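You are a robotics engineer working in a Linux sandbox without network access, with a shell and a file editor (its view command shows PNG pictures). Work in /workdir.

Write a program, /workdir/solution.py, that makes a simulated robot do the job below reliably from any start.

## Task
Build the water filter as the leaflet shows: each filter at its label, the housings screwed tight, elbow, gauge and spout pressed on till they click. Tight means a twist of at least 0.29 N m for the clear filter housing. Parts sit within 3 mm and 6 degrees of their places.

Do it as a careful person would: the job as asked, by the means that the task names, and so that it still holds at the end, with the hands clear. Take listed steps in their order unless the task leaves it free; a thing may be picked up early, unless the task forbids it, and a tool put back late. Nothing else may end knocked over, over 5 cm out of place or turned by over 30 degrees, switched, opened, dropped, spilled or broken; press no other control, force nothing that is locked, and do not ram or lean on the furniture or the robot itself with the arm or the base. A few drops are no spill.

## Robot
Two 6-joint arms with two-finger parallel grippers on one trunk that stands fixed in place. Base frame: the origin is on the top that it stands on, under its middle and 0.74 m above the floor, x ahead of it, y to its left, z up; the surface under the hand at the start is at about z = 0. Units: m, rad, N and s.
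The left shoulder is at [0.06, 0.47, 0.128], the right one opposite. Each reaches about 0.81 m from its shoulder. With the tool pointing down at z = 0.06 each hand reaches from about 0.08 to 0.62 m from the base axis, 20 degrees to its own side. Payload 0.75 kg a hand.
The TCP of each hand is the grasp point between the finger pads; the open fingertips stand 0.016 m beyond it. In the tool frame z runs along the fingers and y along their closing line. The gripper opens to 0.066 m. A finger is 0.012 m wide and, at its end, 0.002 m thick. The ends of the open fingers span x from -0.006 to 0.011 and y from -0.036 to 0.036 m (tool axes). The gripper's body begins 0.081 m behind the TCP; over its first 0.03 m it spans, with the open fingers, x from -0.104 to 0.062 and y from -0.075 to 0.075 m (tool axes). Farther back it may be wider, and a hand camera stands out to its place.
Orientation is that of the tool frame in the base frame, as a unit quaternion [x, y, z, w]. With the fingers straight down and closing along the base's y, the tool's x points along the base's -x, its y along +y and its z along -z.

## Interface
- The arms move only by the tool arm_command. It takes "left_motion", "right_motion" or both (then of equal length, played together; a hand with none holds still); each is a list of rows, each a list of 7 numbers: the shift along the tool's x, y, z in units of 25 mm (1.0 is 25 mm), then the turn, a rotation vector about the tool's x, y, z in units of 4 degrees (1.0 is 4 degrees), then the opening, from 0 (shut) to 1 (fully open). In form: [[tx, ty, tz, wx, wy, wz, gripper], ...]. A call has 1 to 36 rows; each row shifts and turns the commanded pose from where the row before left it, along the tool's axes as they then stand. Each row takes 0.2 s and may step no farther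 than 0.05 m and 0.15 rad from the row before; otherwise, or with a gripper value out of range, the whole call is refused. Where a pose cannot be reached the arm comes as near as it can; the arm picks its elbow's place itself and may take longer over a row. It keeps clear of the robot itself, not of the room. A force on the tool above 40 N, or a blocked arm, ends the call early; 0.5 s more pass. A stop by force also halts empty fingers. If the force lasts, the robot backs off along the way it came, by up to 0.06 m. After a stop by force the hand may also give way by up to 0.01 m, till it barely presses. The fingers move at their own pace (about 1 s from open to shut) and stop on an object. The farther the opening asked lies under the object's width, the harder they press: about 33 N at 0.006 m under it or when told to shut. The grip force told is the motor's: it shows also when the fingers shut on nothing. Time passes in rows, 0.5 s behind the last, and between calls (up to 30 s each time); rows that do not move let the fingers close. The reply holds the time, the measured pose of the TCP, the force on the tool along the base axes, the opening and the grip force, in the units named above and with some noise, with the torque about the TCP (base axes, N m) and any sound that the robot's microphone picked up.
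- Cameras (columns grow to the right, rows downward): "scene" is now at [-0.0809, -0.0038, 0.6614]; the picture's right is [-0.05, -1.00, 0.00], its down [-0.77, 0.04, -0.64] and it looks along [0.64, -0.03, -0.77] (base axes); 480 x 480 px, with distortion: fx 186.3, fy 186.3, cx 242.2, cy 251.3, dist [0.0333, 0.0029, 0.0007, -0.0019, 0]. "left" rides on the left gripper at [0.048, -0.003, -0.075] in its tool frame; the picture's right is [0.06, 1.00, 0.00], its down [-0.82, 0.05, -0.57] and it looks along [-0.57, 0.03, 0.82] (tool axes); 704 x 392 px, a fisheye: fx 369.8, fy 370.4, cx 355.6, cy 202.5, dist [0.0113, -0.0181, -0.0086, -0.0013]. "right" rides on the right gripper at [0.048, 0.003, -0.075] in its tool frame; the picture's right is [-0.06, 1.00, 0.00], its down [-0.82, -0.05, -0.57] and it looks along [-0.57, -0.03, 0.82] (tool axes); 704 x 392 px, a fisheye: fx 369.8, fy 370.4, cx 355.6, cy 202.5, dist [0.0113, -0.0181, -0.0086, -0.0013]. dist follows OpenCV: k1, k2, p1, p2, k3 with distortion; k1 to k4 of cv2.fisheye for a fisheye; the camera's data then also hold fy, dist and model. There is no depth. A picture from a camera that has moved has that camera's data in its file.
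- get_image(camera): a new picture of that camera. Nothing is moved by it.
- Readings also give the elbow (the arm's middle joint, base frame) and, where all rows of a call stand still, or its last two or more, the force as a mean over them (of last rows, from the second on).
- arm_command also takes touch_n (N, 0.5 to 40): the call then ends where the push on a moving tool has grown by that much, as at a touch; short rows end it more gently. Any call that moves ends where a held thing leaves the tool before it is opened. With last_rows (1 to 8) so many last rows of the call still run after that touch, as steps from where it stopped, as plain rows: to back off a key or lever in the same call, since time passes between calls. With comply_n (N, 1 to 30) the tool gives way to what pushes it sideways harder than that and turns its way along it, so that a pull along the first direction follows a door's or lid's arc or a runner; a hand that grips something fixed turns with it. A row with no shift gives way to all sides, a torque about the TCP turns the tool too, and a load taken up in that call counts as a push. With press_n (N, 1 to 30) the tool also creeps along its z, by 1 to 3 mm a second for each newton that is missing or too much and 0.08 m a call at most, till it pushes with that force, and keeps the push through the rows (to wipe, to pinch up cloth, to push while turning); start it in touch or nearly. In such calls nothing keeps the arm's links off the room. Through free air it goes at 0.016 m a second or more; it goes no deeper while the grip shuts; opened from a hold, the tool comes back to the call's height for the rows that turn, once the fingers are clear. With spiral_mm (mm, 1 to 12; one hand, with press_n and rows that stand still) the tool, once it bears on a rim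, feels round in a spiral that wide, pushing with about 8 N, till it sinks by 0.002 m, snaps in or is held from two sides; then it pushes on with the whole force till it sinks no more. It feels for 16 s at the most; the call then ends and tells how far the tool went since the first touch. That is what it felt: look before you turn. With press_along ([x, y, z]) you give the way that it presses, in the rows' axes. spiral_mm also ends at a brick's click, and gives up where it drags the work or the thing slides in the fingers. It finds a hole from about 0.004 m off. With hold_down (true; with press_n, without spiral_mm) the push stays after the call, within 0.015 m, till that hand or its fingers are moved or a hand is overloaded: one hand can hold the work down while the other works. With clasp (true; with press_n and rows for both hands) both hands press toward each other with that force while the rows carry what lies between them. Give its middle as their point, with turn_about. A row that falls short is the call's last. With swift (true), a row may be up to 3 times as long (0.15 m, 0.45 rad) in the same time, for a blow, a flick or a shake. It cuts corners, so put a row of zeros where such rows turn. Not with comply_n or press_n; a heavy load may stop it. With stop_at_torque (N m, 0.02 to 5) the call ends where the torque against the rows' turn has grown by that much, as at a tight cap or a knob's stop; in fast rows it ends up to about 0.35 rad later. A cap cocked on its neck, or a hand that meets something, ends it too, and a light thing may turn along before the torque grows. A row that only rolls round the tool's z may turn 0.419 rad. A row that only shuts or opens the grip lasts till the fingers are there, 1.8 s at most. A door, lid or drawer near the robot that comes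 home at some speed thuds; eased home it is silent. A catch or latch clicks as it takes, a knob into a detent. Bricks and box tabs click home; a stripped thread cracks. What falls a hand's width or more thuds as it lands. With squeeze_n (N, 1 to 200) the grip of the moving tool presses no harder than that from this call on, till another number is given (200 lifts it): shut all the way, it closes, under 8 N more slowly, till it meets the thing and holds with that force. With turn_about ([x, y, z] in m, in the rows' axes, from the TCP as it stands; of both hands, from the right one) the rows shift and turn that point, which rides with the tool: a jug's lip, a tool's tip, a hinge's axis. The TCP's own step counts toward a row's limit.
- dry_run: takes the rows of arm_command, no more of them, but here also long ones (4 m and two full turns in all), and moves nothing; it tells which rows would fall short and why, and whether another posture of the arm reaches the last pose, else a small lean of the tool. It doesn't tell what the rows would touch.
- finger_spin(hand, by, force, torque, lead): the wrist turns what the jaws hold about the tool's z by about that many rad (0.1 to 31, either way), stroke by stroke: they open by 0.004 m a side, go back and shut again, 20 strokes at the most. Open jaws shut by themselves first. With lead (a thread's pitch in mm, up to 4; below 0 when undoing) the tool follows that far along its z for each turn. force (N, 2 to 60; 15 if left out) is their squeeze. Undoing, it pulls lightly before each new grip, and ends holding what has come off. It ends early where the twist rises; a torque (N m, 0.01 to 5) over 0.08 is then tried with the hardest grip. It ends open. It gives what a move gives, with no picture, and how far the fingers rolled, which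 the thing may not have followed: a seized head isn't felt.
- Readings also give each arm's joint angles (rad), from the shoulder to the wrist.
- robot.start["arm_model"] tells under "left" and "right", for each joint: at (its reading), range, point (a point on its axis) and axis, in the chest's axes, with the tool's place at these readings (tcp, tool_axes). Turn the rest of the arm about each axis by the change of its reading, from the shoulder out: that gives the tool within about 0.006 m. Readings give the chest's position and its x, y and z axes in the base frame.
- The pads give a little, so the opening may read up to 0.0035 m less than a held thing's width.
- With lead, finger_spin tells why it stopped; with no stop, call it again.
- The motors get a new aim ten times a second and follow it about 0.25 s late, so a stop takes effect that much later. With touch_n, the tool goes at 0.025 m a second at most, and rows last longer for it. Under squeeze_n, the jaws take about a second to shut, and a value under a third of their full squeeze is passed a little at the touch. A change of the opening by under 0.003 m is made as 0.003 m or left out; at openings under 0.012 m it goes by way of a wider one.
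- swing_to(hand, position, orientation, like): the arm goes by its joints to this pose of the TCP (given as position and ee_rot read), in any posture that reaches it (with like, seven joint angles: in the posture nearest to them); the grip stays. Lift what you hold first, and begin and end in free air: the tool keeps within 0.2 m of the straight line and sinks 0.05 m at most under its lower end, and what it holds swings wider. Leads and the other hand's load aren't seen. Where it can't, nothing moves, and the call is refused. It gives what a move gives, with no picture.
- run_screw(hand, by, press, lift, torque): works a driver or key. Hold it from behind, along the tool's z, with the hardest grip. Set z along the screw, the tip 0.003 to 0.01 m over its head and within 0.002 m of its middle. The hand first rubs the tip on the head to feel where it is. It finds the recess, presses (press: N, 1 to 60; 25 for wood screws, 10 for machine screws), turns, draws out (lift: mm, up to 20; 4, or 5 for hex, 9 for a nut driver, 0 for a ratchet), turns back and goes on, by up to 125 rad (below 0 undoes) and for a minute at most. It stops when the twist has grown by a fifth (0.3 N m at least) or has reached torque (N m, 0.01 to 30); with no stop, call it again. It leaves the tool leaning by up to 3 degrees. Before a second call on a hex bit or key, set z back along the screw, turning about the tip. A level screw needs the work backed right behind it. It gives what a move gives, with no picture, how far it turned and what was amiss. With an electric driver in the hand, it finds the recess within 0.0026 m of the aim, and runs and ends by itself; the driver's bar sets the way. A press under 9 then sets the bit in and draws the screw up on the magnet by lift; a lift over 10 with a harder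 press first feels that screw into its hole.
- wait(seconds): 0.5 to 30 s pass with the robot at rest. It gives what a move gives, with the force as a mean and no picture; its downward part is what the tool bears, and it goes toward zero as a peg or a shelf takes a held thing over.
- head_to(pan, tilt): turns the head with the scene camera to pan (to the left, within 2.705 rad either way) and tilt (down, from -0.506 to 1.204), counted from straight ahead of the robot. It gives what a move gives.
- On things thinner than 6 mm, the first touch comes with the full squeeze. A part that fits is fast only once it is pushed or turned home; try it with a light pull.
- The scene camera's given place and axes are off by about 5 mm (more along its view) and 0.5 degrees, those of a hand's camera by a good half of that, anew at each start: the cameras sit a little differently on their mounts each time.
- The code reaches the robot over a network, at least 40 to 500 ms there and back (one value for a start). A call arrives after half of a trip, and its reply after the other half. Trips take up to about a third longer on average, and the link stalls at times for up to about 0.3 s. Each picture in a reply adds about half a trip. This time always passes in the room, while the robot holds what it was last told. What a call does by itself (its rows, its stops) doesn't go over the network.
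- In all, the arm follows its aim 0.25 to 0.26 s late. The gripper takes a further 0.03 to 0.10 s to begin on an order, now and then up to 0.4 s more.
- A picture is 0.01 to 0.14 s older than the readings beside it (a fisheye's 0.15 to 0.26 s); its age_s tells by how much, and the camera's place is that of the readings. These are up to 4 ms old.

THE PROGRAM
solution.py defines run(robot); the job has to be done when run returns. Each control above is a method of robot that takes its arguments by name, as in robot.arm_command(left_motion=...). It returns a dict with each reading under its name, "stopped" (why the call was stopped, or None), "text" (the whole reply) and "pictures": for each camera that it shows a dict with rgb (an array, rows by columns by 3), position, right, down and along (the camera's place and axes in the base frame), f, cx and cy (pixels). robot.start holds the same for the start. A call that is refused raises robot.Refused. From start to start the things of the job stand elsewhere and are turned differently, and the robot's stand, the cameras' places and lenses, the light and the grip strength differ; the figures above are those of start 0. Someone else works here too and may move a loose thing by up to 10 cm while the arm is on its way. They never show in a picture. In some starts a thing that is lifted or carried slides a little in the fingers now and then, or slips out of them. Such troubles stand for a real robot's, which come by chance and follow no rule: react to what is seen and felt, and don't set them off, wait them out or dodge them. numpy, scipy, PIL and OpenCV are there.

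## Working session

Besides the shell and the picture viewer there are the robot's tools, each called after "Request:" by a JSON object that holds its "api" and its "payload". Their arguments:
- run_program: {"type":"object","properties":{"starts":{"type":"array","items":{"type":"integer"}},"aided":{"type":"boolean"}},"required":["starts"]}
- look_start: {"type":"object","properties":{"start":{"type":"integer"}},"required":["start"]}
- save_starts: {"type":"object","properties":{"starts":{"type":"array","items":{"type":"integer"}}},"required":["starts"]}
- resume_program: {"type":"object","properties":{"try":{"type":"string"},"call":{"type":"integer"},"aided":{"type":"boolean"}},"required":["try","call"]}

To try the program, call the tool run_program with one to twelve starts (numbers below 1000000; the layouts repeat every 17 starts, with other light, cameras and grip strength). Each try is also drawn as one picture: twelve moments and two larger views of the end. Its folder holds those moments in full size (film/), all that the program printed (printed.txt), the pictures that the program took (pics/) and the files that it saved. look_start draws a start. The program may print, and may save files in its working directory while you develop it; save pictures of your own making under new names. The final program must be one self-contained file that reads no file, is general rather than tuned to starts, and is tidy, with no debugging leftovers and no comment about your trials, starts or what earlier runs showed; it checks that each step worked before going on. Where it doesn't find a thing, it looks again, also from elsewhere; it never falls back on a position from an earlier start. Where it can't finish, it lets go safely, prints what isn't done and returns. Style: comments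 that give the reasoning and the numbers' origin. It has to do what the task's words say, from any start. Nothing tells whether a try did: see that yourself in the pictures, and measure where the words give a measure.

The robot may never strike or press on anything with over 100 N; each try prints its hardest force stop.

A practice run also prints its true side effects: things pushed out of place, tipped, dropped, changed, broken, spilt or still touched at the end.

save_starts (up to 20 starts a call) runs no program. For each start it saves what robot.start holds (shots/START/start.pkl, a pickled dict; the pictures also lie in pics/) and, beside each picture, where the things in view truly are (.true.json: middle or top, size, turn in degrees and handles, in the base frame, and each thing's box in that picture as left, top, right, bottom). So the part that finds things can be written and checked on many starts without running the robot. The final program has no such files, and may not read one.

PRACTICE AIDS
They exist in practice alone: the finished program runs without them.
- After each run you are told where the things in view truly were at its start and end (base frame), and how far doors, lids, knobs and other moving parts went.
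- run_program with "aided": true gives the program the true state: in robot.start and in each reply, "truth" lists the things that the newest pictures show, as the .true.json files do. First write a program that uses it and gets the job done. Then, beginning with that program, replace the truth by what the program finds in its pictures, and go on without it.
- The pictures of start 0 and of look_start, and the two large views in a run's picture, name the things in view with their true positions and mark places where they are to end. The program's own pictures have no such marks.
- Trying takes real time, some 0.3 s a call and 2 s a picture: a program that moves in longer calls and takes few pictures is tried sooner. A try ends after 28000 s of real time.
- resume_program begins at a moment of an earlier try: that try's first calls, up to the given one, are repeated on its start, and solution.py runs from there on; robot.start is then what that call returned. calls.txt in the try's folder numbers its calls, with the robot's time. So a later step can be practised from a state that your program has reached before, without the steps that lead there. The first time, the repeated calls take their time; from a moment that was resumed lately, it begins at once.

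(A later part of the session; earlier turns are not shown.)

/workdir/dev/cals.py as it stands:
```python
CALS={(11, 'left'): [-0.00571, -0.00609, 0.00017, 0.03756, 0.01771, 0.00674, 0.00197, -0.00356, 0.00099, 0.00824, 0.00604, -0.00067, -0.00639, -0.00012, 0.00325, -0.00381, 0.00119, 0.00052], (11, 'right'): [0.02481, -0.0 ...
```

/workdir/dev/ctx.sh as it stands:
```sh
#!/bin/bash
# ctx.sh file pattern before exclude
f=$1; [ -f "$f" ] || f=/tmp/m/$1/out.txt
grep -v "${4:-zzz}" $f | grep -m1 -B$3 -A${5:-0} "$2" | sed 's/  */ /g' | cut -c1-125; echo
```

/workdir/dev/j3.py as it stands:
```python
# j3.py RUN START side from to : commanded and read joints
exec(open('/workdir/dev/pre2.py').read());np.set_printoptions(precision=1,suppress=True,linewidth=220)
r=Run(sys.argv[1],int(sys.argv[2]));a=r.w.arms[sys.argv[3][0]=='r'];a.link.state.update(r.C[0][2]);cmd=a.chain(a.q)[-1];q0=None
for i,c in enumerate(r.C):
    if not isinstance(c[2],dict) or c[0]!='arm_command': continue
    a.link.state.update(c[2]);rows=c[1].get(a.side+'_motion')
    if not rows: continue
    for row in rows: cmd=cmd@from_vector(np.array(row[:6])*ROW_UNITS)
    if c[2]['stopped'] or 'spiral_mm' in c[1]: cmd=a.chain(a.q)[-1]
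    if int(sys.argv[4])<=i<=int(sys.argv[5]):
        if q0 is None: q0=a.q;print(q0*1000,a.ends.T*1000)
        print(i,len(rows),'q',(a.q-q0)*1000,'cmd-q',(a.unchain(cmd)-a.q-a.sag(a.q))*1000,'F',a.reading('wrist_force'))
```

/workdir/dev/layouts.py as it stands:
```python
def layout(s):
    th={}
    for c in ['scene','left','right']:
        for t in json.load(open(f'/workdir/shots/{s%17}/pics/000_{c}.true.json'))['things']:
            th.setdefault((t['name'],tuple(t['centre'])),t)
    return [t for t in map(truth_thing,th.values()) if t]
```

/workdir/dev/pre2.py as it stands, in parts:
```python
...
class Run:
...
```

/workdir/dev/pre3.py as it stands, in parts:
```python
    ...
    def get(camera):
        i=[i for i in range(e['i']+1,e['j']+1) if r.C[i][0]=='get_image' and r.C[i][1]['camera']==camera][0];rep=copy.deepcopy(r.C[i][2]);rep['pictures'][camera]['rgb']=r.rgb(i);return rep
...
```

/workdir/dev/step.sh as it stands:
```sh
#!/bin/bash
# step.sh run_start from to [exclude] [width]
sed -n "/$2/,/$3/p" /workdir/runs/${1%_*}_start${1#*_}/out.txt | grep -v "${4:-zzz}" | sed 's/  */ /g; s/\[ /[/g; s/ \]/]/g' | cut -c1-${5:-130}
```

```bash
cd /workdir; dev/step.sh 020_25 "STEP elbow 0" "STEP gauge" "creep\|ease\|press \|register\|face" 150 | uniq -f2 | head -40; echo; dev/step.sh 020_21 "STEP elbow 0" "STEP gauge" "creep\|ease\|press \|register\|face\|station" 150 | head -70
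```

```text
[564 751s] STEP elbow 0
[564 751s] plan elbow right grip 0 0 turn 0 [inf 1.8]
[566 758s] inspect 1 elbow 0.64 at [269.8 -334. 2.9] lean 0.6 yaw -91.7 ERR [-2.2 0. -1.1] 0.4
[571 763s] gripped gap 19.9 32.8 [1.8 0.3 3.9]
[571 763s] TROUBLE the fingers didn't close on the elbow
[571 763s] STEP elbow 1
[581 780s] search elbow 0.45 at [270.9 -334.8 2.3] lean 1.2 yaw -92.1 ERR [-1. -0.8 -1.7] -0.1
[581 780s] plan elbow right grip 15 0 turn 3 [inf 3.2]
[583 785s] inspect 1 elbow 0.71 at [271.1 -334.5 2.9] lean 0.9 yaw -93.1 ERR [-0.9 -0.5 -1.1] -1.0
[590 792s] gripped gap 35.3 32.2 [2.6 2.1 -1.]
[595 805s] inspect 2 onbase elbow 0.55 at [-172.7 17.2 80.3] lean 0.7 yaw 45.9 ERR [-0.1 -0.3 0.3] -0.1 tilt 2
[603 812s] inspect 2 onbase elbow 0.72 at [-169.5 19. 52.4] lean 0.4 yaw 45.4 ERR [0.4 1. 0.4] -0.6 tilt 1
[603 812s] station 52 miss [-0.1 1.2 0.4]
[611 817s] inspect 2 onbase elbow 0.72 at [-170.7 17. 52.1] lean 0.2 yaw 45.0 ERR [-0.4 -0.1 0.1] 0.0 tilt 1
[611 817s] station 52 miss [-0. -1.3 0.1]
[614 818s] inspect 2 onbase elbow 0.71 at [-170. 17.9 52.5] lean 0.1 yaw 45.2 ERR [-0.3 -0. 0.5] 0.2 tilt 1
[614 818s] station 52 miss [0. -0.1 0.5]
[619 831s] >> arm_command {'spiral_mm': 3, 'press_n': 5, 'press_along': [-0.023369791135946737, -0.03241349185686312, 0.9992012902353095]} ['the right
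[619 831s] spiral [0.4 -1.3 -13.1] [0. 3.3 5.4] sup 5.4
[622 832s] inspect 2 onbase elbow 0.65 at [-169.7 18.2 36.5] lean 1.4 yaw 45.0 ERR [0.1 0.3 1.5] -0.0 tilt 1
[627 835s] inspect 2 onbase elbow 0.67 at [-169.3 18.2 35.6] lean 0.3 yaw 45.3 ERR [0.6 0.2 0.6] -0.7
[627 835s] plan turn elbow right grip 26 0 stroke -45 of -45 [8.8 8.6]
[631 841s] inspect 2 onbase elbow 0.67 at [-170.4 18.8 35.8] lean 0.8 yaw 45.4 ERR [-0.6 0.8 0.8] -0.6
[638 849s] gripped gap 13.3 32.9 [0.6 3.7 -0.7]
[641 851s] inspect 2 onbase elbow 0.54 at [-168.8 20.1 38.7] lean 2.7 yaw 1.5 ERR [0.3 2.3 1.7] -4.5 tilt 5
[653 863s] inspect 2 onbase elbow 0.72 at [-170.1 18.7 35.4] lean 0.9 yaw 12.7 ERR [-0.3 1.1 0.4] 1.7
[653 863s] plan turn elbow right grip 0 0 stroke -13 of -13 [6.6 6.]
[658 875s] inspect 2 onbase elbow 0.71 at [-168.4 19.2 35.8] lean 3.5 yaw 11.8 ERR [1.4 1.5 0.8] 0.8
[663 881s] gripped gap 20.3 32.9 [-0.3 -5.7 -0.3]
[663 881s] TROUBLE the fingers didn't close on the elbow
[663 881s] STEP elbow 2
[673 897s] search elbow 0.24 at [124. 34.3 38.4] lean 3.0 yaw 45.9 ERR [-0.1 -0.4 3.4] 0.9
[675 900s] detour [0.2 0. 0. 0. 0. 0.] 0
[679 909s] search elbow 0.34 at [323.9 108.5 31.1] lean 8.8 yaw -163.9 ERR [199.8 73.7 -3.9] 151.1
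[679 909s] TROUBLE no way to carry the elbow
[679 909s] STEP elbow 3
[679 909s] TROUBLE no way to carry the elbow
[679 909s] STEP elbow 4
[679 909s] TROUBLE no way to carry the elbow
[679 909s] STEP elbow 5

[1438 2150s] STEP elbow 0
[1438 2150s] plan elbow right grip 9 0 turn 4 [inf 7.2]
[1440 2158s] inspect 1 elbow 0.56 at [283.9 -365.6 4.5] lean 0.8 yaw -55.4 ERR [-1.9 0.8 0.5] 34.1
[1444 2165s] gripped gap 16.5 33.3 [1.2 -0.7 0.7]
[1449 2180s] inspect 2 onbase elbow 0.60 at [-172.4 12. 79.4] lean 1.1 yaw 61.9 ERR [-0.4 -0.5 0.4] 24.9 tilt 1
[1453 2185s] inspect 2 onbase elbow 0.50 at [-168.7 20.2 52.7] lean 0.8 yaw 61.6 ERR [1.1 0.6 1.7] 26.6 tilt 1
[1463 2196s] inspect 2 onbase elbow 0.37 at [-169.5 17.3 50.9] lean 1.4 yaw 60.5 ERR [1.3 0.8 0.9] 26.5 tilt 2
[1463 2196s] inspect 2 onbase elbow 0.53 at [-170.6 15.2 50.2] lean 4.8 yaw 62.9 ERR [0.2 -1.2 0.2] 28.9 tilt 2
[1477 2211s] inspect 2 onbase elbow 0.56 at [-171.5 20.1 54.7] lean 1.0 yaw 60.0 ERR [1.5 1.9 1.7] 28.0 tilt 3
[1485 2234s] >> arm_command {'spiral_mm': 3, 'press_n': 5, 'press_along': [0.8023634991776423, -7.753631152255623e-05, 0.5968356634581498]} ['the righ
[1485 2234s] spiral [-1.1 -0.8 -13.4] [-1. -1.4 -3.] sup -2.7
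[1489 2237s] inspect 2 onbase elbow 0.47 at [-171.9 15.4 39.9] lean 3.5 yaw 58.5 ERR [-2.8 -2. 1.9] 19.5 tilt 5
[1494 2243s] inspect 2 onbase elbow 0.45 at [-171.5 16.6 44.1] lean 4.1 yaw 59.8 ERR [-1.5 -0.3 9.1] 18.8
[1494 2243s] plan turn elbow left grip 20 0 stroke -60 of -60 [4.6 inf]
[1498 2251s] inspect 2 onbase elbow 0.46 at [-170.2 17.9 42.7] lean 6.6 yaw 59.4 ERR [-0.2 1. 7.7] 18.4
[1503 2261s] gripped gap 12.5 32.8 [1.7 -0.2 0.1]
[1506 2264s] inspect 2 onbase elbow 0.55 at [-172.3 13.7 42.] lean 4.4 yaw 4.8 ERR [-1.1 -2.6 3.] -3.2 tilt 9
[1509 2267s] inspect 2 onbase elbow 0.74 at [-170.5 20.8 40.2] lean 3.7 yaw -6.7 ERR [1.1 1.1 2.2] 1.3 tilt 7
[1512 2270s] inspect 2 onbase elbow 0.70 at [-169.4 16.7 46.9] lean 3.0 yaw -0.3 ERR [-0.3 -0.5 0.9] 1.7 tilt 7
[1519 2279s] inspect 2 onbase elbow 0.66 at [-169.9 17.6 36.3] lean 0.6 yaw 25.7 ERR [-0.2 -0.4 1.3] 0.7
[1519 2279s] plan turn elbow left grip 0 0 stroke -26 of -26 [5.4 inf]
[1521 2284s] >> arm_command {} ['left hand out of reach, approached as far as the arm can: row 1 (row 1: joint 5 at its end (1 is at the shoulder); sh
[1521 2284s] TROUBLE the left arm stopped in row 2 (left hand): the arm was blocked; the commanded pose is now the measured one
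[1521 2284s] STEP elbow 1
[1521 2284s] plan turn elbow left grip 26 0 stroke -26 of -26 [6.9 inf]
[1525 2289s] inspect 2 onbase elbow 0.74 at [-169.5 17.7 36.5] lean 0.2 yaw 24.6 ERR [0.2 -0.3 1.5] -0.4
[1529 2297s] gripped gap 12.9 33.3 [-3.3 3.9 1.7]
[1532 2299s] inspect 2 onbase elbow 0.33 at [-167.3 14.2 35.7] lean 2.0 yaw -1.3 ERR [1.9 -4.8 -0.3] -2.3 tilt 3
[1532 2299s] inspect 2 onbase elbow 0.54 at [-169.4 17.7 37.5] lean 5.6 yaw 1.0 ERR [-0.1 -1.3 1.5] 0.0 tilt 3
[1545 2318s] inspect 2 onbase elbow 0.70 at [-170.1 17.3 36.4] lean 1.2 yaw -3.3 ERR [-0.8 -1. 1.4] 0.7
[1545 2318s] reach over elbow left 0 8
[1549 2327s] inspect 2 onbase elbow 0.59 at [-169.5 17.9 35.9] lean 0.4 yaw -3.2 ERR [-0.3 -0.4 0.9] 0.8
[1559 2343s] >> arm_command {} ['heard: snap'] 
[1564 2348s] inspect 2 onbase elbow 0.58 at [-169.8 17.8 34.5] lean 0.6 yaw -5.4 ERR [0.3 -1. 0.5] -0.4
[1564 2348s] plan turn elbow left grip 0 0 stroke 5 of 5 [5.4 inf]
[1568 2358s] inspect 2 onbase elbow 0.61 at [-169. 17.5 34.8] lean 1.7 yaw -6.2 ERR [1. -1.3 0.8] -1.2
[1572 2366s] gripped gap 20.1 33.0 [0.7 0.1 7.9]
[1572 2366s] TROUBLE the fingers didn't close on the elbow
[1572 2366s] STEP elbow 2
[1582 2388s] search elbow 0.21 at [352.9 40.6 33.6] lean 0.2 yaw -129.4 ERR [-77.6 -81.4 -0.4] 14.1
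[1588 2400s] search elbow 0.23 at [273.4 82.4 34.] lean 12.7 yaw 35.9 ERR [-157.1 -39.6 0.] 179.4
[1594 2413s] search elbow 0.36 at [339.4 -48.4 7.5] lean 19.6 yaw 25.2 ERR [-91.1 -170.4 -26.5] 168.8
[1594 2413s] plan elbow right grip 13 0 turn 1 RELAY [120. 100. 0.] [inf inf inf inf inf inf inf inf 15.8 inf inf inf inf inf]
[1596 2422s] inspect 1 elbow 0.18 at [339.3 -50.5 7.7] lean 19.9 yaw 13.7 ERR [-91.2 -172.5 -26.3] 157.2
[1596 2422s] inspect 1 elbow 0.21 at [339.7 -52.9 10.2] lean 20.0 yaw 12.3 ERR [-90.8 -174.9 -23.8] 155.9
[1596 2422s] TROUBLE the elbow isn't where it should be
[1596 2422s] STEP elbow 3
[1603 2440s] search elbow 0.29 at [268.8 58. 43.7] lean 10.4 yaw 40.7 ERR [-161.6 -64. 9.7] -175.8
[1603 2440s] plan elbow left grip 17 0 turn 4 [4.9 inf]
[1606 2446s] inspect 2 onbase elbow 0.39 at [-6.6 -46.3 44.2] lean 10.3 yaw -169.6 ERR [163.4 -65.1 10.2] -164.6
[1606 2446s] inspect 2 onbase elbow 0.49 at [-4.4 -30.8 51.1] lean 9.9 yaw -178.6 ERR [165.7 -49.6 17.1] -173.6
[1611 2456s] gripped gap 0.0 23.5 [-4.9 11.6 2.8]
[1611 2456s] TROUBLE the fingers didn't close on the elbow
[1611 2456s] STEP elbow 4
[1621 2476s] search elbow 0.27 at [249. -70.5 2.7] lean 4.6 yaw -81.8 ERR [-182.5 -191.5 -31.3] 61.8
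[1621 2476s] TROUBLE no way to carry the elbow
[1621 2476s] STEP elbow 5
[1621 2476s] TROUBLE no way to carry the elbow
[1621 2476s] STEP elbow 6
[1621 2476s] TROUBLE no way to carry the elbow
[1621 2476s] STEP elbow 7
[1621 2476s] TROUBLE no way to carry the elbow
[1621 2476s] FAILED elbow
[1622 2492s] STEP gauge 0
```

```bash
cd /workdir; export OMP_NUM_THREADS=1 OPENBLAS_NUM_THREADS=1; grep -h "^\[1521" runs/020_start21/out.txt | head -2 | cut -c1-500; python3 dev/j3.py 020 21 l 1516 1523 | cut -c1-200; echo; grep -H "out of reach\|stopped in" runs/020_*/out.txt | grep -v TROUBLE | sed 's/runs.020_start//; s/.out.txt//' | cut -c1-260
```

```text
[1521 2284s]   >> arm_command {} ['left hand out of reach, approached as far as the arm can: row 1 (row 1: joint 5 at its end (1 is at the shoulder); short by 0.011 m and 0.017 rad)', 'stopped in row 2 (left hand): the arm was blocked; the commanded pose is now the measured one'] 
[1521 2284s] TROUBLE the left arm stopped in row 2 (left hand): the arm was blocked; the commanded pose is now the measured one
[-708.4 1010.8  375.6  -69.8 2086.7 1737.7] [[-3034.3 -1795.1    54.9 -3034.3 -1812.6 -3034.3]
 [ 3034.3  1201.7  3086.7  3034.3  2179.1  3034.3]]
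1516 5 q [0. 0. 0. 0. 0. 0.] cmd-q [ -3.  -83.9 201.3   1.8 -21.7  -2.2] F [-8.6  7.1 -8.8]
1517 1 q [  0.5   2.4 -36.2  -1.8 -24.2  -3.2] cmd-q [ -3.5 -86.4 237.5   3.5   2.5   1. ] F [-14.5  12.1 -13. ]
1521 10 q [ -0.5  -2.6 -69.6  -3.3 -28.9  -6.9] cmd-q [ 0.  20.7  7.  -0.   0.   0. ] F [-4.5  4.3 -1.5]
1523 11 q [   67.7  -772.   1332.1  -209.5 -1300.   -199.2] cmd-q [-0.   2.8  1.6  2.   2.2 -9.6] F [ 5.9 -3.1 -1.1]

18:[508 732s]   >> arm_command {} ["left hand out of reach, approached as far as the arm can: row 1 (row 1: the arm can't take that pose from this posture; short by 0.0 m and 0.052 rad)"] 
18:[661 967s]   >> arm_command {'spiral_mm': 3, 'press_n': 5, 'press_along': [0.7830924105180859, 0.39554676941741246, 0.47990523001153285]} ['the right tool went since the first touch: [-0.0024, -0.0022, -0.0138]', 'stopped in row 3 (right hand): it sank and 
19:[538 745s]   >> arm_command {'squeeze_n': 34} ['stopped in row 3 (right hand): the held thing left the tool; the commanded pose is now the measured one'] 
19:[557 771s]   >> arm_command {'squeeze_n': 14} ['stopped in row 9 (right hand): the held thing left the tool; the commanded pose is now the measured one'] 
21:[841 1193s]   >> arm_command {} ['stopped in row 3 (left hand): the held thing left the tool; the commanded pose is now the measured one'] 
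21:[1485 2234s]   >> arm_command {'spiral_mm': 3, 'press_n': 5, 'press_along': [0.8023634991776423, -7.753631152255623e-05, 0.5968356634581498]} ['the right tool went since the first touch: [-0.0012, -0.0019, -0.014]', 'stopped in row 3 (right hand): it sank a
21:[1521 2284s]   >> arm_command {} ['left hand out of reach, approached as far as the arm can: row 1 (row 1: joint 5 at its end (1 is at the shoulder); short by 0.011 m and 0.017 rad)', 'stopped in row 2 (left hand): the arm was blocked; the commanded pose is
22:[613 1116s]   >> arm_command {'spiral_mm': 3, 'press_n': 5, 'press_along': [0.242616206177525, -0.0012116339867023788, 0.9701215946689913]} ['the right tool went since the first touch: [0.0006, -0.0006, -0.0128]', 'stopped in row 3 (right hand): it sank and
24:[671 1107s]   >> arm_command {'spiral_mm': 3, 'press_n': 5, 'press_along': [0.007946138901253744, 0.007109792543346445, 0.9999431532474998]} ['the right tool went since the first touch: [0.0005, -0.0018, -0.0131]', 'stopped in row 3 (right hand): it sank an
25:[619 831s]   >> arm_command {'spiral_mm': 3, 'press_n': 5, 'press_along': [-0.023369791135946737, -0.03241349185686312, 0.9992012902353095]} ['the right tool went since the first touch: [0.0001, -0.0013, -0.013]', 'stopped in row 3 (right hand): it sank and
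27:[684 1098s]   >> arm_command {'spiral_mm': 3, 'press_n': 5, 'press_along': [0.24468527113732844, 0.022304673224313756, 0.9693459752022539]} ['the right tool went since the first touch: [-0.0013, -0.0006, -0.0129]', 'stopped in row 3 (right hand): it sank an
30:[1165 1831s]   >> arm_command {'spiral_mm': 3, 'press_n': 5, 'press_along': [0.25172665484849754, -0.014691034350526823, 0.967686862961618]} ['the left tool went since the first touch: [-0.0008, 0.0017, -0.0128]', 'stopped in row 3 (left hand): it sank and 
31:[790 1129s]   >> arm_command {} ['stopped in row 7 (left hand): the force on the tool passed its limit at 47 N (the readings are from after the stop); the commanded pose is now the measured one'] 
31:[982 1488s]   >> arm_command {'spiral_mm': 3, 'press_n': 5, 'press_along': [0.26044099068064663, 0.008321359574491002, 0.9654539063819232]} ['the left tool went since the first touch: [-0.0029, 0.0016, -0.0134]', 'stopped in row 3 (left hand): it sank and b
31:[1094 1657s]   >> arm_command {'spiral_mm': 3, 'press_n': 5, 'press_along': [0.8392056018487662, -0.0062394635226992335, 0.5437784722849913]} ['the right tool went since the first touch: [-0.0008, 0.001, -0.0119]', 'stopped in row 3 (right hand): it sank an
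33:[428 644s]   >> arm_command {} ['stopped in row 5 (left hand): the held thing left the tool; the commanded pose is now the measured one'] 
33:[638 999s]   >> arm_command {'spiral_mm': 3, 'press_n': 5, 'press_along': [0.21139904594218603, -0.00013841285851945152, 0.9773998282262046]} ['the right tool went since the first touch: [0.001, 0.0001, -0.0065]', 'stopped in row 3 (right hand): it sank and
```

```bash
cd /workdir; dev/step.sh 020_19 "STEP housing 3 0" "STEP elbow" "creep\|ease\|register\|face\|station" 140 | head -64
```

```text
[443 594s] STEP housing 3 0
[443 594s] plan housing left grip 4 7 turn 11 [4.5 inf]
[445 600s] inspect 1 housing 0.66 at [444. 394.5 2.7] lean 0.3 ERR [1.9 -0.7 -1.3]
[450 606s] gripped gap 53.6 32.7 [2.4 -0.7 4.]
[456 622s] inspect 2 onbase housing 0.80 at [88.4 -1.3 172.9] lean 1.3 ERR [-1. 2.4 -0.1] tilt 2
[462 626s] inspect 2 onbase housing 0.75 at [89.9 -0.6 157.3] lean 0.3 ERR [-0.8 -0.3 0.3] tilt 1
[472 638s] inspect 2 onbase housing 0.80 at [90.7 1.2 56.7] lean 0.5 ERR [0.2 0.5 -0.3] tilt 1
[483 646s] inspect 2 onbase housing 0.85 at [90.1 -0.4 54.4] lean 0.1 ERR [-0.6 -0.1 0.4] tilt 1
[489 653s] plan turn housing right grip 0 15 stroke -270 of -1080 [15. 2.9]
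[493 661s] inspect 2 onbase housing 0.77 at [90.3 0.2 47.4] lean 0.3 ERR [-0.2 -0.5 0.4]
[499 668s] gripped gap 54.0 33.2 [-3.8 -5.3 0.2]
[501 674s] twist 0.04 19 14 [2.4 4.3 11.3] [-15. 17. 4.] 14.5
[502 675s] stroke 4.7 of 18.8 [-1. 0.2 -3.4]
[507 688s] twist 0.08 19 14 [-0.9 -0.1 5.] [-8. 2. 8.] 12.0
[508 688s] stroke 9.4 of 18.8 [-0.9 0. -7.]
[512 700s] twist 0.06 19 14 [1.4 3.4 7.6] [-21. 16. 6.] 11.4
[513 701s] stroke 14.1 of 18.8 [-1.2 0.5 -8.8]
[518 713s] twist 0.05 13 14 [-3.1 -2.9 8.3] [-9. 10. 5.] 12.3
[519 714s] twist 0.01 1 14 [0.6 0.2 11.8] [-22. 18. 1.] 11.6
[520 715s] twist 0.03 1 14 [-4.2 -2.7 6.] [5. -3. 3.] 11.9
[521 717s] twist 0.02 1 14 [-0.2 1.6 9.6] [-18. 9. 2.] 12.4
[522 718s] twist 0.06 1 14 [-4.8 -5.5 2.7] [31. -10. 6.] 11.6
[523 719s] twist 0.06 2 14 [-2.7 -2.9 4.1] [7. 5. 6.] 11.5
[524 720s] stroke 18.8 of 18.8 [-1.5 0.6 -8.2]
[531 735s] twist 0.19 1 14 [-4.2 -5.8 3.1] [42. -11. 20.] 12.9
[532 736s] twist 0.26 1 14 [4.9 3.6 9.] [-16. 4. 26.] 13.1
[533 738s] twist 0.24 1 18 [3.3 1.6 5.1] [12. 3. 24.] 16.1
[534 740s] twist 0.36 1 18 [5.4 2.2 7.5] [-19. 11. 36.] 16.0
[535 741s] twist 0.30 1 22 [0.2 -3.8 5.4] [27. -23. 31.] 19.3
[536 742s] twist 0.38 1 26 [-1.1 -9.8 7.2] [29. 13. 38.] 23.8
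[537 744s] twist 0.27 1 30 [-4.2 -12.3 9.2] [35. 19. 27.] 32.4
[538 745s] >> arm_command {'squeeze_n': 34} ['stopped in row 3 (right hand): the held thing left the tool; the commanded pose is now the mea
[538 745s] TROUBLE the right arm stopped in row 3 (right hand): the held thing left the tool; the commanded pose is now the measured one
[538 745s] STEP housing 3 1
[542 750s] plan turn housing right grip 0 15 stroke -270 of -1080 [25.8 4.5]
[546 758s] inspect 2 onbase housing 0.65 at [91.4 0.2 39.4] lean 0.5 ERR [1.9 -0.2 1.4]
[555 768s] gripped gap 53.6 32.2 [-3.6 -4.2 0.9]
[557 771s] >> arm_command {'squeeze_n': 14} ['stopped in row 9 (right hand): the held thing left the tool; the commanded pose is now the mea
[557 771s] TROUBLE the right arm stopped in row 9 (right hand): the held thing left the tool; the commanded pose is now the measured one
[557 771s] STEP housing 3 2
[561 776s] plan turn housing right grip 5 13 stroke -300 of -1080 [25.6 4.7]
[565 780s] inspect 2 onbase housing 0.66 at [90.5 -0.1 38.2] lean 0.4 ERR [1. -0.5 0.2]
[569 785s] gripped gap 54.0 33.3 [9.3 13. 2.4]
[571 788s] twist 0.43 1 14 [1.2 -0.1 7.2] [-22. 0. 43.] 12.7
[572 789s] twist 0.38 1 18 [-1.5 -1.8 4.7] [3. -5. 38.] 16.2
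[573 790s] twist 0.36 1 22 [-1.5 -3.3 5.9] [4. 7. 36.] 18.3
[574 792s] twist 0.36 1 26 [-7. -11.2 1.3] [29. -34. 38.] 25.9
[575 793s] twist 0.48 1 30 [-5.6 -12.3 8.] [16. 49. 48.] 31.9
[576 794s] stroke 5.2 of 0.4 [7. -11.1 -1.3]
[581 798s] inspect 2 onbase housing 0.78 at [90. -0.1 37.8] lean 0.2 ERR [0.5 -0.5 -0.2]
[581 798s] check housing [-0. -0.1 -0.2] lean 0.2
[581 798s] STEP elbow 0
```

```bash
cd /workdir; export OMP_NUM_THREADS=1 OPENBLAS_NUM_THREADS=1; for f in runs/020_*/out.txt; do awk -v f=${f:14:2} '/STEP/{if(l!="")print f,s,l; l="";s=$5"."$6} /plan turn housing/{l=l" "substr($6,1,1)$8} / twist /{if($4>0.11) l=l" "int($4*100+0.5)} /stroke [0-9.]* of [0-9.]* \[/{e=$0; sub(/.*of [0-9.]* /,"",e); gsub(/  */," ",e)} /check housing/{l=l" "e}' $f; done; python3 - <<'E'
exec(open('/workdir/dev/pre2.py').read())
r=Run('020',19)
for i in list(range(529,540))+list(range(569,577)):
    c=r.C[i][2]
    if 'right_position' not in c: continue
    t=[x for x in c.get('truth',[]) if 'base' in x.get('name','')]
    print(i,np.round(np.array(c['right_position'])*1000,1),c['right_joint angles'][-1],c['right_finger_gap'],c['right_moment'][2],[(x['centre'],x['yaw'],x.get('tilt')) for x in t])
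E
```

```text
18 1.0  l0 17 52 [-2.4 1.4 -9.5]
18 2.0  l0 40 50 [ 0.5 0.6 -13.1]
18 3.0  r0 37 50 [-3.2 6.4 -9.5]
19 1.0  l0 22 19 40 31 34 66 [ -1.2 2.5 -11.1]
19 2.0  r0 19 28 47 [ -2. 1.4 -13.3]
19 3.0  r0 19 26 24 36 30 38 27
19 3.1  r0
19 3.2  r5 43 38 36 36 48 [ 7. -11.1 -1.3]
21 1.0  l0 23 40 51 [ -5.2 0.2 -11.4]
21 2.0  l0 36 42 30 22 55 [ 0.1 -1.7 -11.4]
21 3.0  l0 39 63 [ 1.5 0.9 -9.6]
22 1.0  l0 30 78 [ -1.4 2. -10.3]
22 2.0  l0 29 44 81 [ 2.6 0. -10.2]
22 3.0  r0 12 36 46 [ 1.4 2.9 -8.5]
24 1.0  r0 18 45 [ 0.5 -4. -11.1]
24 2.0  r0 42 60 [-1.3 -4. -9.8]
24 3.0  r0 13 38 64 [-2.4 -4.3 -9.9]
25 1.0  l0 18 22 32 45 [ 0.3 0.6 -11. ]
25 2.0  l0 31 31 39 42 39 31 39 75 [ 3.9 2.8 -11.6]
25 3.0  l0 25 50 [ -0. 1.8 -11.9]
26 1.0  r0 22 43 58 [-0.2 -6.2 -8.9]
26 2.0  r0 45 61 [ 1.2 -6.5 -9.5]
26 3.0  l0 21 53 [ 0.3 2.8 -10.2]
27 1.0  r0 36 39 49 [-2.2 0.5 -9.1]
27 2.0  l0 39 35 53 [-2.9 2.3 -7.2]
27 3.0  l0 44 15 60 [ -2.5 2.9 -12.6]
30 1.0  l0 45 20 44 54 [ -0.1 3.8 -12. ]
30 2.4  l5 35 52 [ -2.1 2.2 -10.1]
30 3.0  r0 20 32 66 [ -4.2 -2.7 -11.8]
31 1.0  l0 12 41 57 [ -5.9 0.7 -11.7]
31 2.0  l0
31 2.1  l0 29 37 55 [ 11. -0.8 -11.5]
31 3.0  r0 15 45 [ 1.2 0.2 -8.5]
33 1.0  l0 13 38 46 [ -0.1 -0.3 -15.2]
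33 2.0  l0 17 56 [ -0.4 0.7 -14. ]
33 3.1  r1 15 29 35 25 27 38 51 [ -0.8 0.2 -22.4]
529 [390.8 -65.9 132.6] -2.878 0.0659 -0.01 [([0.295, -0.054, 0.034], -13.0, 0)]
530 [390.7 -64.9 132. ] -2.876 0.054 -0.03 [([0.295, -0.054, 0.034], -13.0, 0)]
531 [390.9 -65.2 131.1] -2.655 0.054 0.2 [([0.295, -0.054, 0.034], -13.0, 0)]
532 [392.9 -65.6 129.8] -2.414 0.054 0.26 [([0.295, -0.054, 0.034], -13.0, 0)]
533 [395.4 -66.8 129.6] -2.157 0.0533 0.24 [([0.295, -0.054, 0.034], -13.0, 0)]
534 [398.1 -69.5 128.3] -1.923 0.0522 0.36 [([0.295, -0.054, 0.034], -13.0, 0)]
535 [401.9 -75.5 128. ] -1.67 0.0485 0.31 [([0.295, -0.054, 0.034], -13.0, 0)]
536 [403.5 -79.4 129. ] -1.428 0.0451 0.38 [([0.295, -0.054, 0.035], -13.0, 2)]
537 [403.  -79.9 130.9] -1.171 0.0403 0.27 [([0.296, -0.052, 0.038], -13.0, 5)]
538 [403.3 -78.3 131.1] -0.906 0.0 0.14 [([0.297, -0.046, 0.043], -13.0, 12)]
539 [408.4 -83.9 131.2] -0.904 0.0104 0.11 [([0.296, -0.048, 0.042], -13.0, 10)]
569 [391.2 -65.5 148. ] -2.346 0.054 -0.12 [([0.295, -0.054, 0.034], -13.0, 0)]
570 [391.2 -65.5 148. ] -2.347 0.0544 -0.15 [([0.295, -0.054, 0.034], -13.0, 0)]
571 [391.6 -65.8 147.5] -2.154 0.054 0.43 [([0.295, -0.054, 0.034], -13.0, 0)]
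572 [391.9 -66.6 146.2] -1.894 0.054 0.38 [([0.295, -0.054, 0.034], -13.0, 0)]
573 [393.8 -69.  145.8] -1.642 0.0536 0.36 [([0.295, -0.054, 0.034], -13.0, 0)]
574 [397.3 -74.1 145.4] -1.393 0.0507 0.38 [([0.295, -0.054, 0.034], -13.0, 0)]
575 [398.  -76.6 146.9] -1.154 0.0462 0.48 [([0.295, -0.053, 0.036], -13.0, 2)]
576 [398.1 -76.6 146.9] -1.147 0.0462 0.43 [([0.295, -0.053, 0.036], -13.0, 2)]
```

```bash
cd /workdir; dev/ctx.sh runs/020_start31/out.txt "passed its limit" 9 "register\|ease" 3 | cut -c1-170 | head -16; echo; dev/ctx.sh runs/020_start33/out.txt "left the tool" 6 "register\|ease" 40 | grep -v "creep\|face" | cut -c1-150 | head -24; echo;  dev/step.sh 020_21 "STEP spout 0" "END" "ease\|press \|register\|face\|station" 150 | head -30
```

```text
[776 1106s] spiral [-0.3 0.4 -3.2] [-4.7 4. 2.9] sup 3.2
[776 1106s] creep [ 1.4 -4.6 4.1] sup 3.2 bend 0.97 [14.1 3.4]
[777 1107s] creep [ 1.6 -4.3 3.6] sup 1.6 bend 0.95 [12.5 5. ]
[778 1109s] creep [ 1. -2.6 3.3] sup 4.5 bend 0.95 [9.4 5. ]
[779 1110s] creep [ 1. -2.3 3.1] sup 5.2 bend 0.95 [12.8 -5. ]
[780 1111s] creep [ 1.5 -2.7 2.7] sup 8.4 bend 0.94 [12.9 -2.2]
[784 1116s] plan turn housing left grip 0 13 stroke -315 of -1080 [2.8 8.6]
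[784 1116s] face right [60. 32. 1.2] cost 7.6
[788 1125s] inspect 2 onbase housing 0.73 at [ 1.3 -0.2 46.8] lean 0.7 ERR [ 0.7 -0.2 -0.2]
[790 1129s] >> arm_command {} ['stopped in row 7 (left hand): the force on the tool passed its limit at 47 N (the readings ar
[790 1129s] TROUBLE the left arm stopped in row 7 (left hand): the force on the tool passed its limit at 47 N (the readings a
[790 1129s] STEP housing 2 1
[790 1129s] plan turn housing left grip 0 11 stroke -285 of -1080 [3.6 8.6]


[419 627s] plan housing left grip 2 1 turn 22 [2.4 inf]
[421 632s] inspect 1 housing 0.80 at [442.3 385.7 4.5] lean 0.4 ERR [-1.7 -0.5 0.5]
[425 638s] gripped gap 53.8 33.0 [-1. 0.4 1.3]
[428 644s] >> arm_command {} ['stopped in row 5 (left hand): the held thing left the tool; the commanded pose is now the meas
[428 644s] TROUBLE the left arm stopped in row 5 (left hand): the held thing left the tool; the commanded pose is now the mea
[428 644s] STEP housing 3 1
[439 666s] search housing 0.55 at [437.2 396.6 3.5] lean 0.3 ERR [ 0.3 -0.6 -0.5]
[439 666s] plan housing left grip 3 13 turn 5 [ 4. inf]
[441 670s] inspect 1 housing 0.88 at [438.2 398.1 3.9] lean 0.1 ERR [ 1.3 1. -0.1]
[445 675s] gripped gap 53.8 33.2 [ 4.9 -0.6 0.2]
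[450 686s] inspect 2 onbase housing 0.68 at [ 88.4 -0.3 177.3] lean 1.3 ERR [ 0.6 2.3 -0.7] tilt 1
[453 688s] inspect 2 onbase housing 0.79 at [ 89.1 -2. 157.3] lean 0.4 ERR [0.3 0.2 1.3] tilt 1
[453 688s] station 157 miss [-1.7 -1.3 0.3]
[456 690s] inspect 2 onbase housing 0.74 at [ 91. 0.7 157.9] lean 0.7 ERR [ 0.5 -0.3 0.9] tilt 1
[456 690s] station 157 miss [1.2 0.1 0.9]
[463 695s] inspect 2 onbase housing 0.79 at [ 90.3 -0.4 156.7] lean 0.1 ERR [ 0.2 -0.1 0.7]
[463 695s] station 157 miss [ 0.1 -0.5 -0.3]


[1677 2598s] STEP spout 0
[1677 2598s] plan spout right grip 0 -7 turn 0 [inf 2.1]
[1679 2606s] inspect 1 spout 0.68 at [439.3 -365.1 2.5] lean 8.2 yaw 91.6 ERR [-0.5 -1.8 -2.5] 1.1 tilt 4
[1682 2611s] creep [1.9 1.3 3.2] sup 0.5 bend 2.13 [6.9 3.9]
[1683 2612s] creep [3.4 1.7 3.2] sup 2.2 bend 2.13 [6.8 5.]
[1684 2614s] creep [0.4 0.7 -0.3] sup 0.7 bend 2.14 [0.6 3.6]
[1685 2615s] gripped gap 5.6 33.4 [0.4 0. 1.8]
[1690 2630s] inspect 2 onbase spout 0.35 at [178.8 -9.5 68.7] lean 5.3 yaw 1.7 ERR [-42.1 -18.4 -23.9] 69.7 tilt 33
[1690 2630s] inspect 2 onbase spout 0.49 at [171.5 -4.2 83.1] lean 12.3 yaw 0.7 ERR [-49.4 -13. -9.5] 68.7 tilt 33
[1690 2630s] creep [-3.8 2.2 31.1] sup 5.2 bend 2.06 [7.3 5.]
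[1691 2634s] creep [-8.9 2.2 6.7] sup 13.5 bend 1.95 [7.4 -5.]
[1695 2636s] inspect 2 onbase spout 0.23 at [172.4 -7.8 60.2] lean 1.0 yaw 0.4 ERR [-33.3 -29.8 -19.7] 68.4 tilt 31
[1695 2636s] inspect 2 onbase spout 0.34 at [174.3 -8.3 61.7] lean 7.5 yaw 2.3 ERR [-31.5 -30.3 -18.1] 70.3 tilt 31
[1695 2636s] TROUBLE the spout isn't where it should be
[1695 2636s] STEP spout 1
[1706 2662s] search spout 0.12 at [264.4 -44.8 39.4] lean 20.0 yaw 126.5 ERR [59.3 107.5 -24.5] -49.0 tilt 24
[1712 2677s] search spout 0.16 at [-19.5 22.3 2.] lean 22.6 yaw 68.7 ERR [-224.7 174.7 -61.9] -106.8 tilt 24
[1718 2692s] search spout 0.19 at [-25.8 21.4 -2.] lean 15.6 yaw 59.1 ERR [-230.9 173.7 -66.] -116.3 tilt 24
[1718 2692s] TROUBLE the spout wasn't found
[1718 2692s] STEP spout 2
[1718 2692s] plan spout right grip 0 -13 turn 0 [5. 2.4]
[1720 2700s] inspect 1 onbase spout 0.20 at [163.9 1.3 61.5] lean 3.5 yaw -0.2 ERR [-16.7 -72.5 -2.4] 45.8 tilt 24
[1720 2700s] inspect 1 onbase spout 0.30 at [176.4 -4.3 51.3] lean 24.1 yaw 0.4 ERR [-4.2 -78.1 -12.7] 46.4 tilt 24
[1720 2700s] TROUBLE the spout isn't where it should be
[1720 2700s] STEP spout 3
[1726 2713s] search spout 0.25 at [203.9 -216.1 -5.8] lean 7.6 yaw 147.8 ERR [-1.3 -63.7 -69.8] -27.7 tilt 24
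[1732 2726s] search spout 0.18 at [335.9 -11.3 -1.9] lean 24.2 yaw 0.7 ERR [130.8 141. -65.8] -174.7 tilt 24
[1738 2736s] search spout 0.26 at [-85.4 38.8 4.6] lean 4.9 yaw -102.9 ERR [-290.6 191.2 -59.4] 81.7 tilt 24
[1738 2736s] TROUBLE the spout wasn't found
[1738 2736s] STEP spout 4
```

```bash
cd /workdir; export OMP_NUM_THREADS=1 OPENBLAS_NUM_THREADS=1; sed -n 60,80p dev/pre2.py; cat dev/pre3.py; grep -n "def truth_thing" -A22 dev/devlib.py; python3 - <<'E'
exec(open('/workdir/dev/pre2.py').read())
r=Run('020',31)
for i in range(785,797):
    c=r.C[i][2]
    if 'left_position' not in c: continue
    t=[x for x in c.get('truth',[]) if 'housing' in x.get('name','') and x['centre'][2]>0.1]
    print(i,len(r.C[i][1].get('left_motion',[])),np.round(np.array(c['left_position'])*1000,1),c['left_finger_gap'],c['left_wrist_force'],[(x['centre'],x.get('tilt')) for x in t])
E
```

```text
        for t in T: t.pose=s.G@t.pose
        return T
exec(open('/workdir/dev/pre2.py').read());np.set_printoptions(precision=1)
_S=[]
def SEEN(msg,thing,share=None,base=None): _S.append((msg,share))
def cases(r): return pickle.load(open(r.d+'/inspects.pkl','rb'))
def setup(r,e):
    w=r.w;T=w.things
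    for c in r.C[1:e['i']+1]:
        if isinstance(c[2],dict): w.link.state.update(c[2])
    for t,p in zip(T,e['poses']): t.pose=p
    w.mounted={T[k] for k in e['mounted']};BASE.edges=np.vstack([BASE0,e['edges'][len(BASE0):]])
    for a,(E,h,H,g) in zip(w.arms,e['arms']): a.errors,a.held,a.hold,a.grip=E,None if h is None else T[h],H,g
    def get(camera):
        i=[i for i in range(e['i']+1,e['j']+1) if r.C[i][0]=='get_image' and r.C[i][1]['camera']==camera][0];rep=copy.deepcopy(r.C[i][2]);rep['pictures'][camera]['rgb']=r.rgb(i);return rep
    r.r.get_image=get
    for a in w.arms: a.sees=lambda p:e['j']-e['i']>1
    return w,T[e['thing']],w.arms[e['arm']]
def true_base(r,i):
    """the true base, its yaw refined from where the seated parts end"""
    B=lambda i:[t for t in map(truth_thing,r.C[i][2].get('truth',[])) if t and t.kind is BASE]
    if not hasattr(r,'fix'):
        seen={}
        for c in r.C[-60:]:
            for t in map(truth_thing,c[2].get('truth',[])):
                if t: seen[t.name,tuple((t.place[:2]/0.04).round())]=t
        b=[t for t in seen.values() if t.kind is BASE][-1].pose;A=[[1,0,0],[0,1,0],[0,0,57]];y=[0,0,0];P=np.array(SOCKETS+NIPPLES)
        for t in seen.values():
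            p=(inverse(b)@t.pose)[:3,3]/MM;k=norm(p[:2]-P).argmin()
            if t.kind in(HOUSING,ELBOW,GAUGE) and norm(p[:2]-P[k])<3 and p[2]<39: A+=[[1,0,-P[k,1]],[0,1,P[k,0]]];y+=list(p[:2]-P[k])
        x=np.linalg.lstsq(np.array(A,float),np.array(y),rcond=None)[0];r.fix=b,b@shift(*x[:2]*MM)@turn('z',x[2])
    b=B(i)
    if not b: return None
    return r.fix[1] if norm(b[0].place-r.fix[0][:3,3])<0.0015 else b[0].pose
def error(r,e,pose,base,kind):
    ts=[t for t in map(truth_thing,r.C[e['i']+1][2]['truth']) if t and t.kind is kind];G=r.G;tb=true_base(r,e['i']+1)
    if not ts: return np.full(4,np.nan),None
    if tb is not None and distance(np.r_[pose[:2,3],0.034],Thing('',BASE,base).solids())<0.005: G=base@inverse(tb)
    t=min(ts,key=lambda t:norm((G@t.pose-pose)[:3,3]));tp=G@t.pose
    return np.r_[(pose-tp)[:3,3]@base[:3,:3]/MM,0 if kind.round else wrap(yaw_of(pose)-yaw_of(tp))/DEG],(tp,t.tilt)
BASE0=BASE.edges
def runs(*ns): return [Run(n,int(d.split('start')[1].split('/')[0])) for n in ns for d in sorted(glob.glob(f'/workdir/runs/{n}_start*/inspects.pkl'))]
8:def truth_thing(t):
9-    KINDS={'base':BASE,'ring':RING,'sediment':FILTER,'carbon':FILTER,'resin':FILTER,'housing':HOUSING,'elbow':ELBOW,'gauge':GAUGE,'spout':SPOUT,'leaflet':LEAFLET,'grey tray':LEFT_TRAY}
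10-    n=[k for k in KINDS if k in t['name']]
11-    if not n: return None
12-    n=n[0];K=KINDS[n]
13-    if 'pose' in t: T=Thing(n,K if n!='grey tray' or t['pose'][1,3]>0 else RIGHT_TRAY,t['pose']);T.tilt=0;return T
14-    R=turn('z',t['yaw']*DEG);h=t['size'][2]
15-    off={'base':(0,0.012),'elbow':(0.008,0),'spout':(0,0.0325)}.get(n,(0,0))
16-    if n=='spout': R=R@turn('x',t['tilt']*DEG)
17-    if n in('leaflet','grey tray'): R=R@turn('z',np.pi/2)
18-    if n=='grey tray' and t['size'][0]<0.21: K=RIGHT_TRAY
19-    T=Thing(n,K,shift(*t['centre'])@R@shift(*off,-h/2));T.tilt=t['tilt'];return T
20-def SEEN(msg,thing,share=None,base=None):
21-    ts=[t for t in map(truth_thing,_LAST.get('truth',[])) if t and t.kind is thing.kind]
22-    if msg=='calibrated' and ts: _ALL['gauge']=thing.pose@inverse(ts[0].pose)
23-    G=_ALL.get('gauge',np.eye(4));tb=[t for t in map(truth_thing,_LAST.get('truth',[])) if t and t.kind is BASE]
24-    if base and distance(np.r_[thing.place[:2],PLATE*MM],base.solids())<5*MM:
25-        thing=Thing(thing.name,thing.kind,inverse(base.pose)@thing.pose);msg+=' onbase'
26-        if tb: G=inverse(tb[0].pose)
27-    for t in ts: t.pose=G@t.pose
28-    o='%s %s %s'%(msg,thing.name,'' if share is None else '%.2f'%share)
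29-    if thing.pose is not None:
30-        o+=' at %s lean %.1f'%(thing.place/MM,lean_of(thing.pose)/DEG)+('' if thing.kind.round else ' yaw %.1f'%(yaw_of(thing.pose)/DEG))
785 0 [362.8  37.1 172.7] 0.0661 [0.5, -2.5, -3.5] [([0.361, 0.025, 0.108], 0)]
786 29 [371.   32.2 186.3] 0.0659 [7.7, -10.8, 3.7] [([0.361, 0.025, 0.108], 0)]
789 2 [370.2  31.9 182.9] 0.0655 [6.2, -3.5, 10.6] [([0.361, 0.025, 0.108], 0)]
790 7 [367.1  26.3 169.3] 0.0661 [-1.8, -0.2, -3.7] [([0.361, 0.025, 0.108], 0)]
791 0 [367.3  26.2 171.6] 0.0661 [0.1, -0.8, -2.1] [([0.361, 0.025, 0.108], 0)]
792 10 [366.4  28.3 192.3] 0.0659 [7.7, -10.8, 4.1] [([0.361, 0.025, 0.108], 0)]
795 2 [363.2  25.1 169.5] 0.0659 [7.5, -10.4, 2.7] [([0.361, 0.025, 0.108], 0)]
796 5 [361.8  25.2 141.3] 0.0659 [7.7, -11.0, 2.0] [([0.361, 0.025, 0.108], 0)]
```

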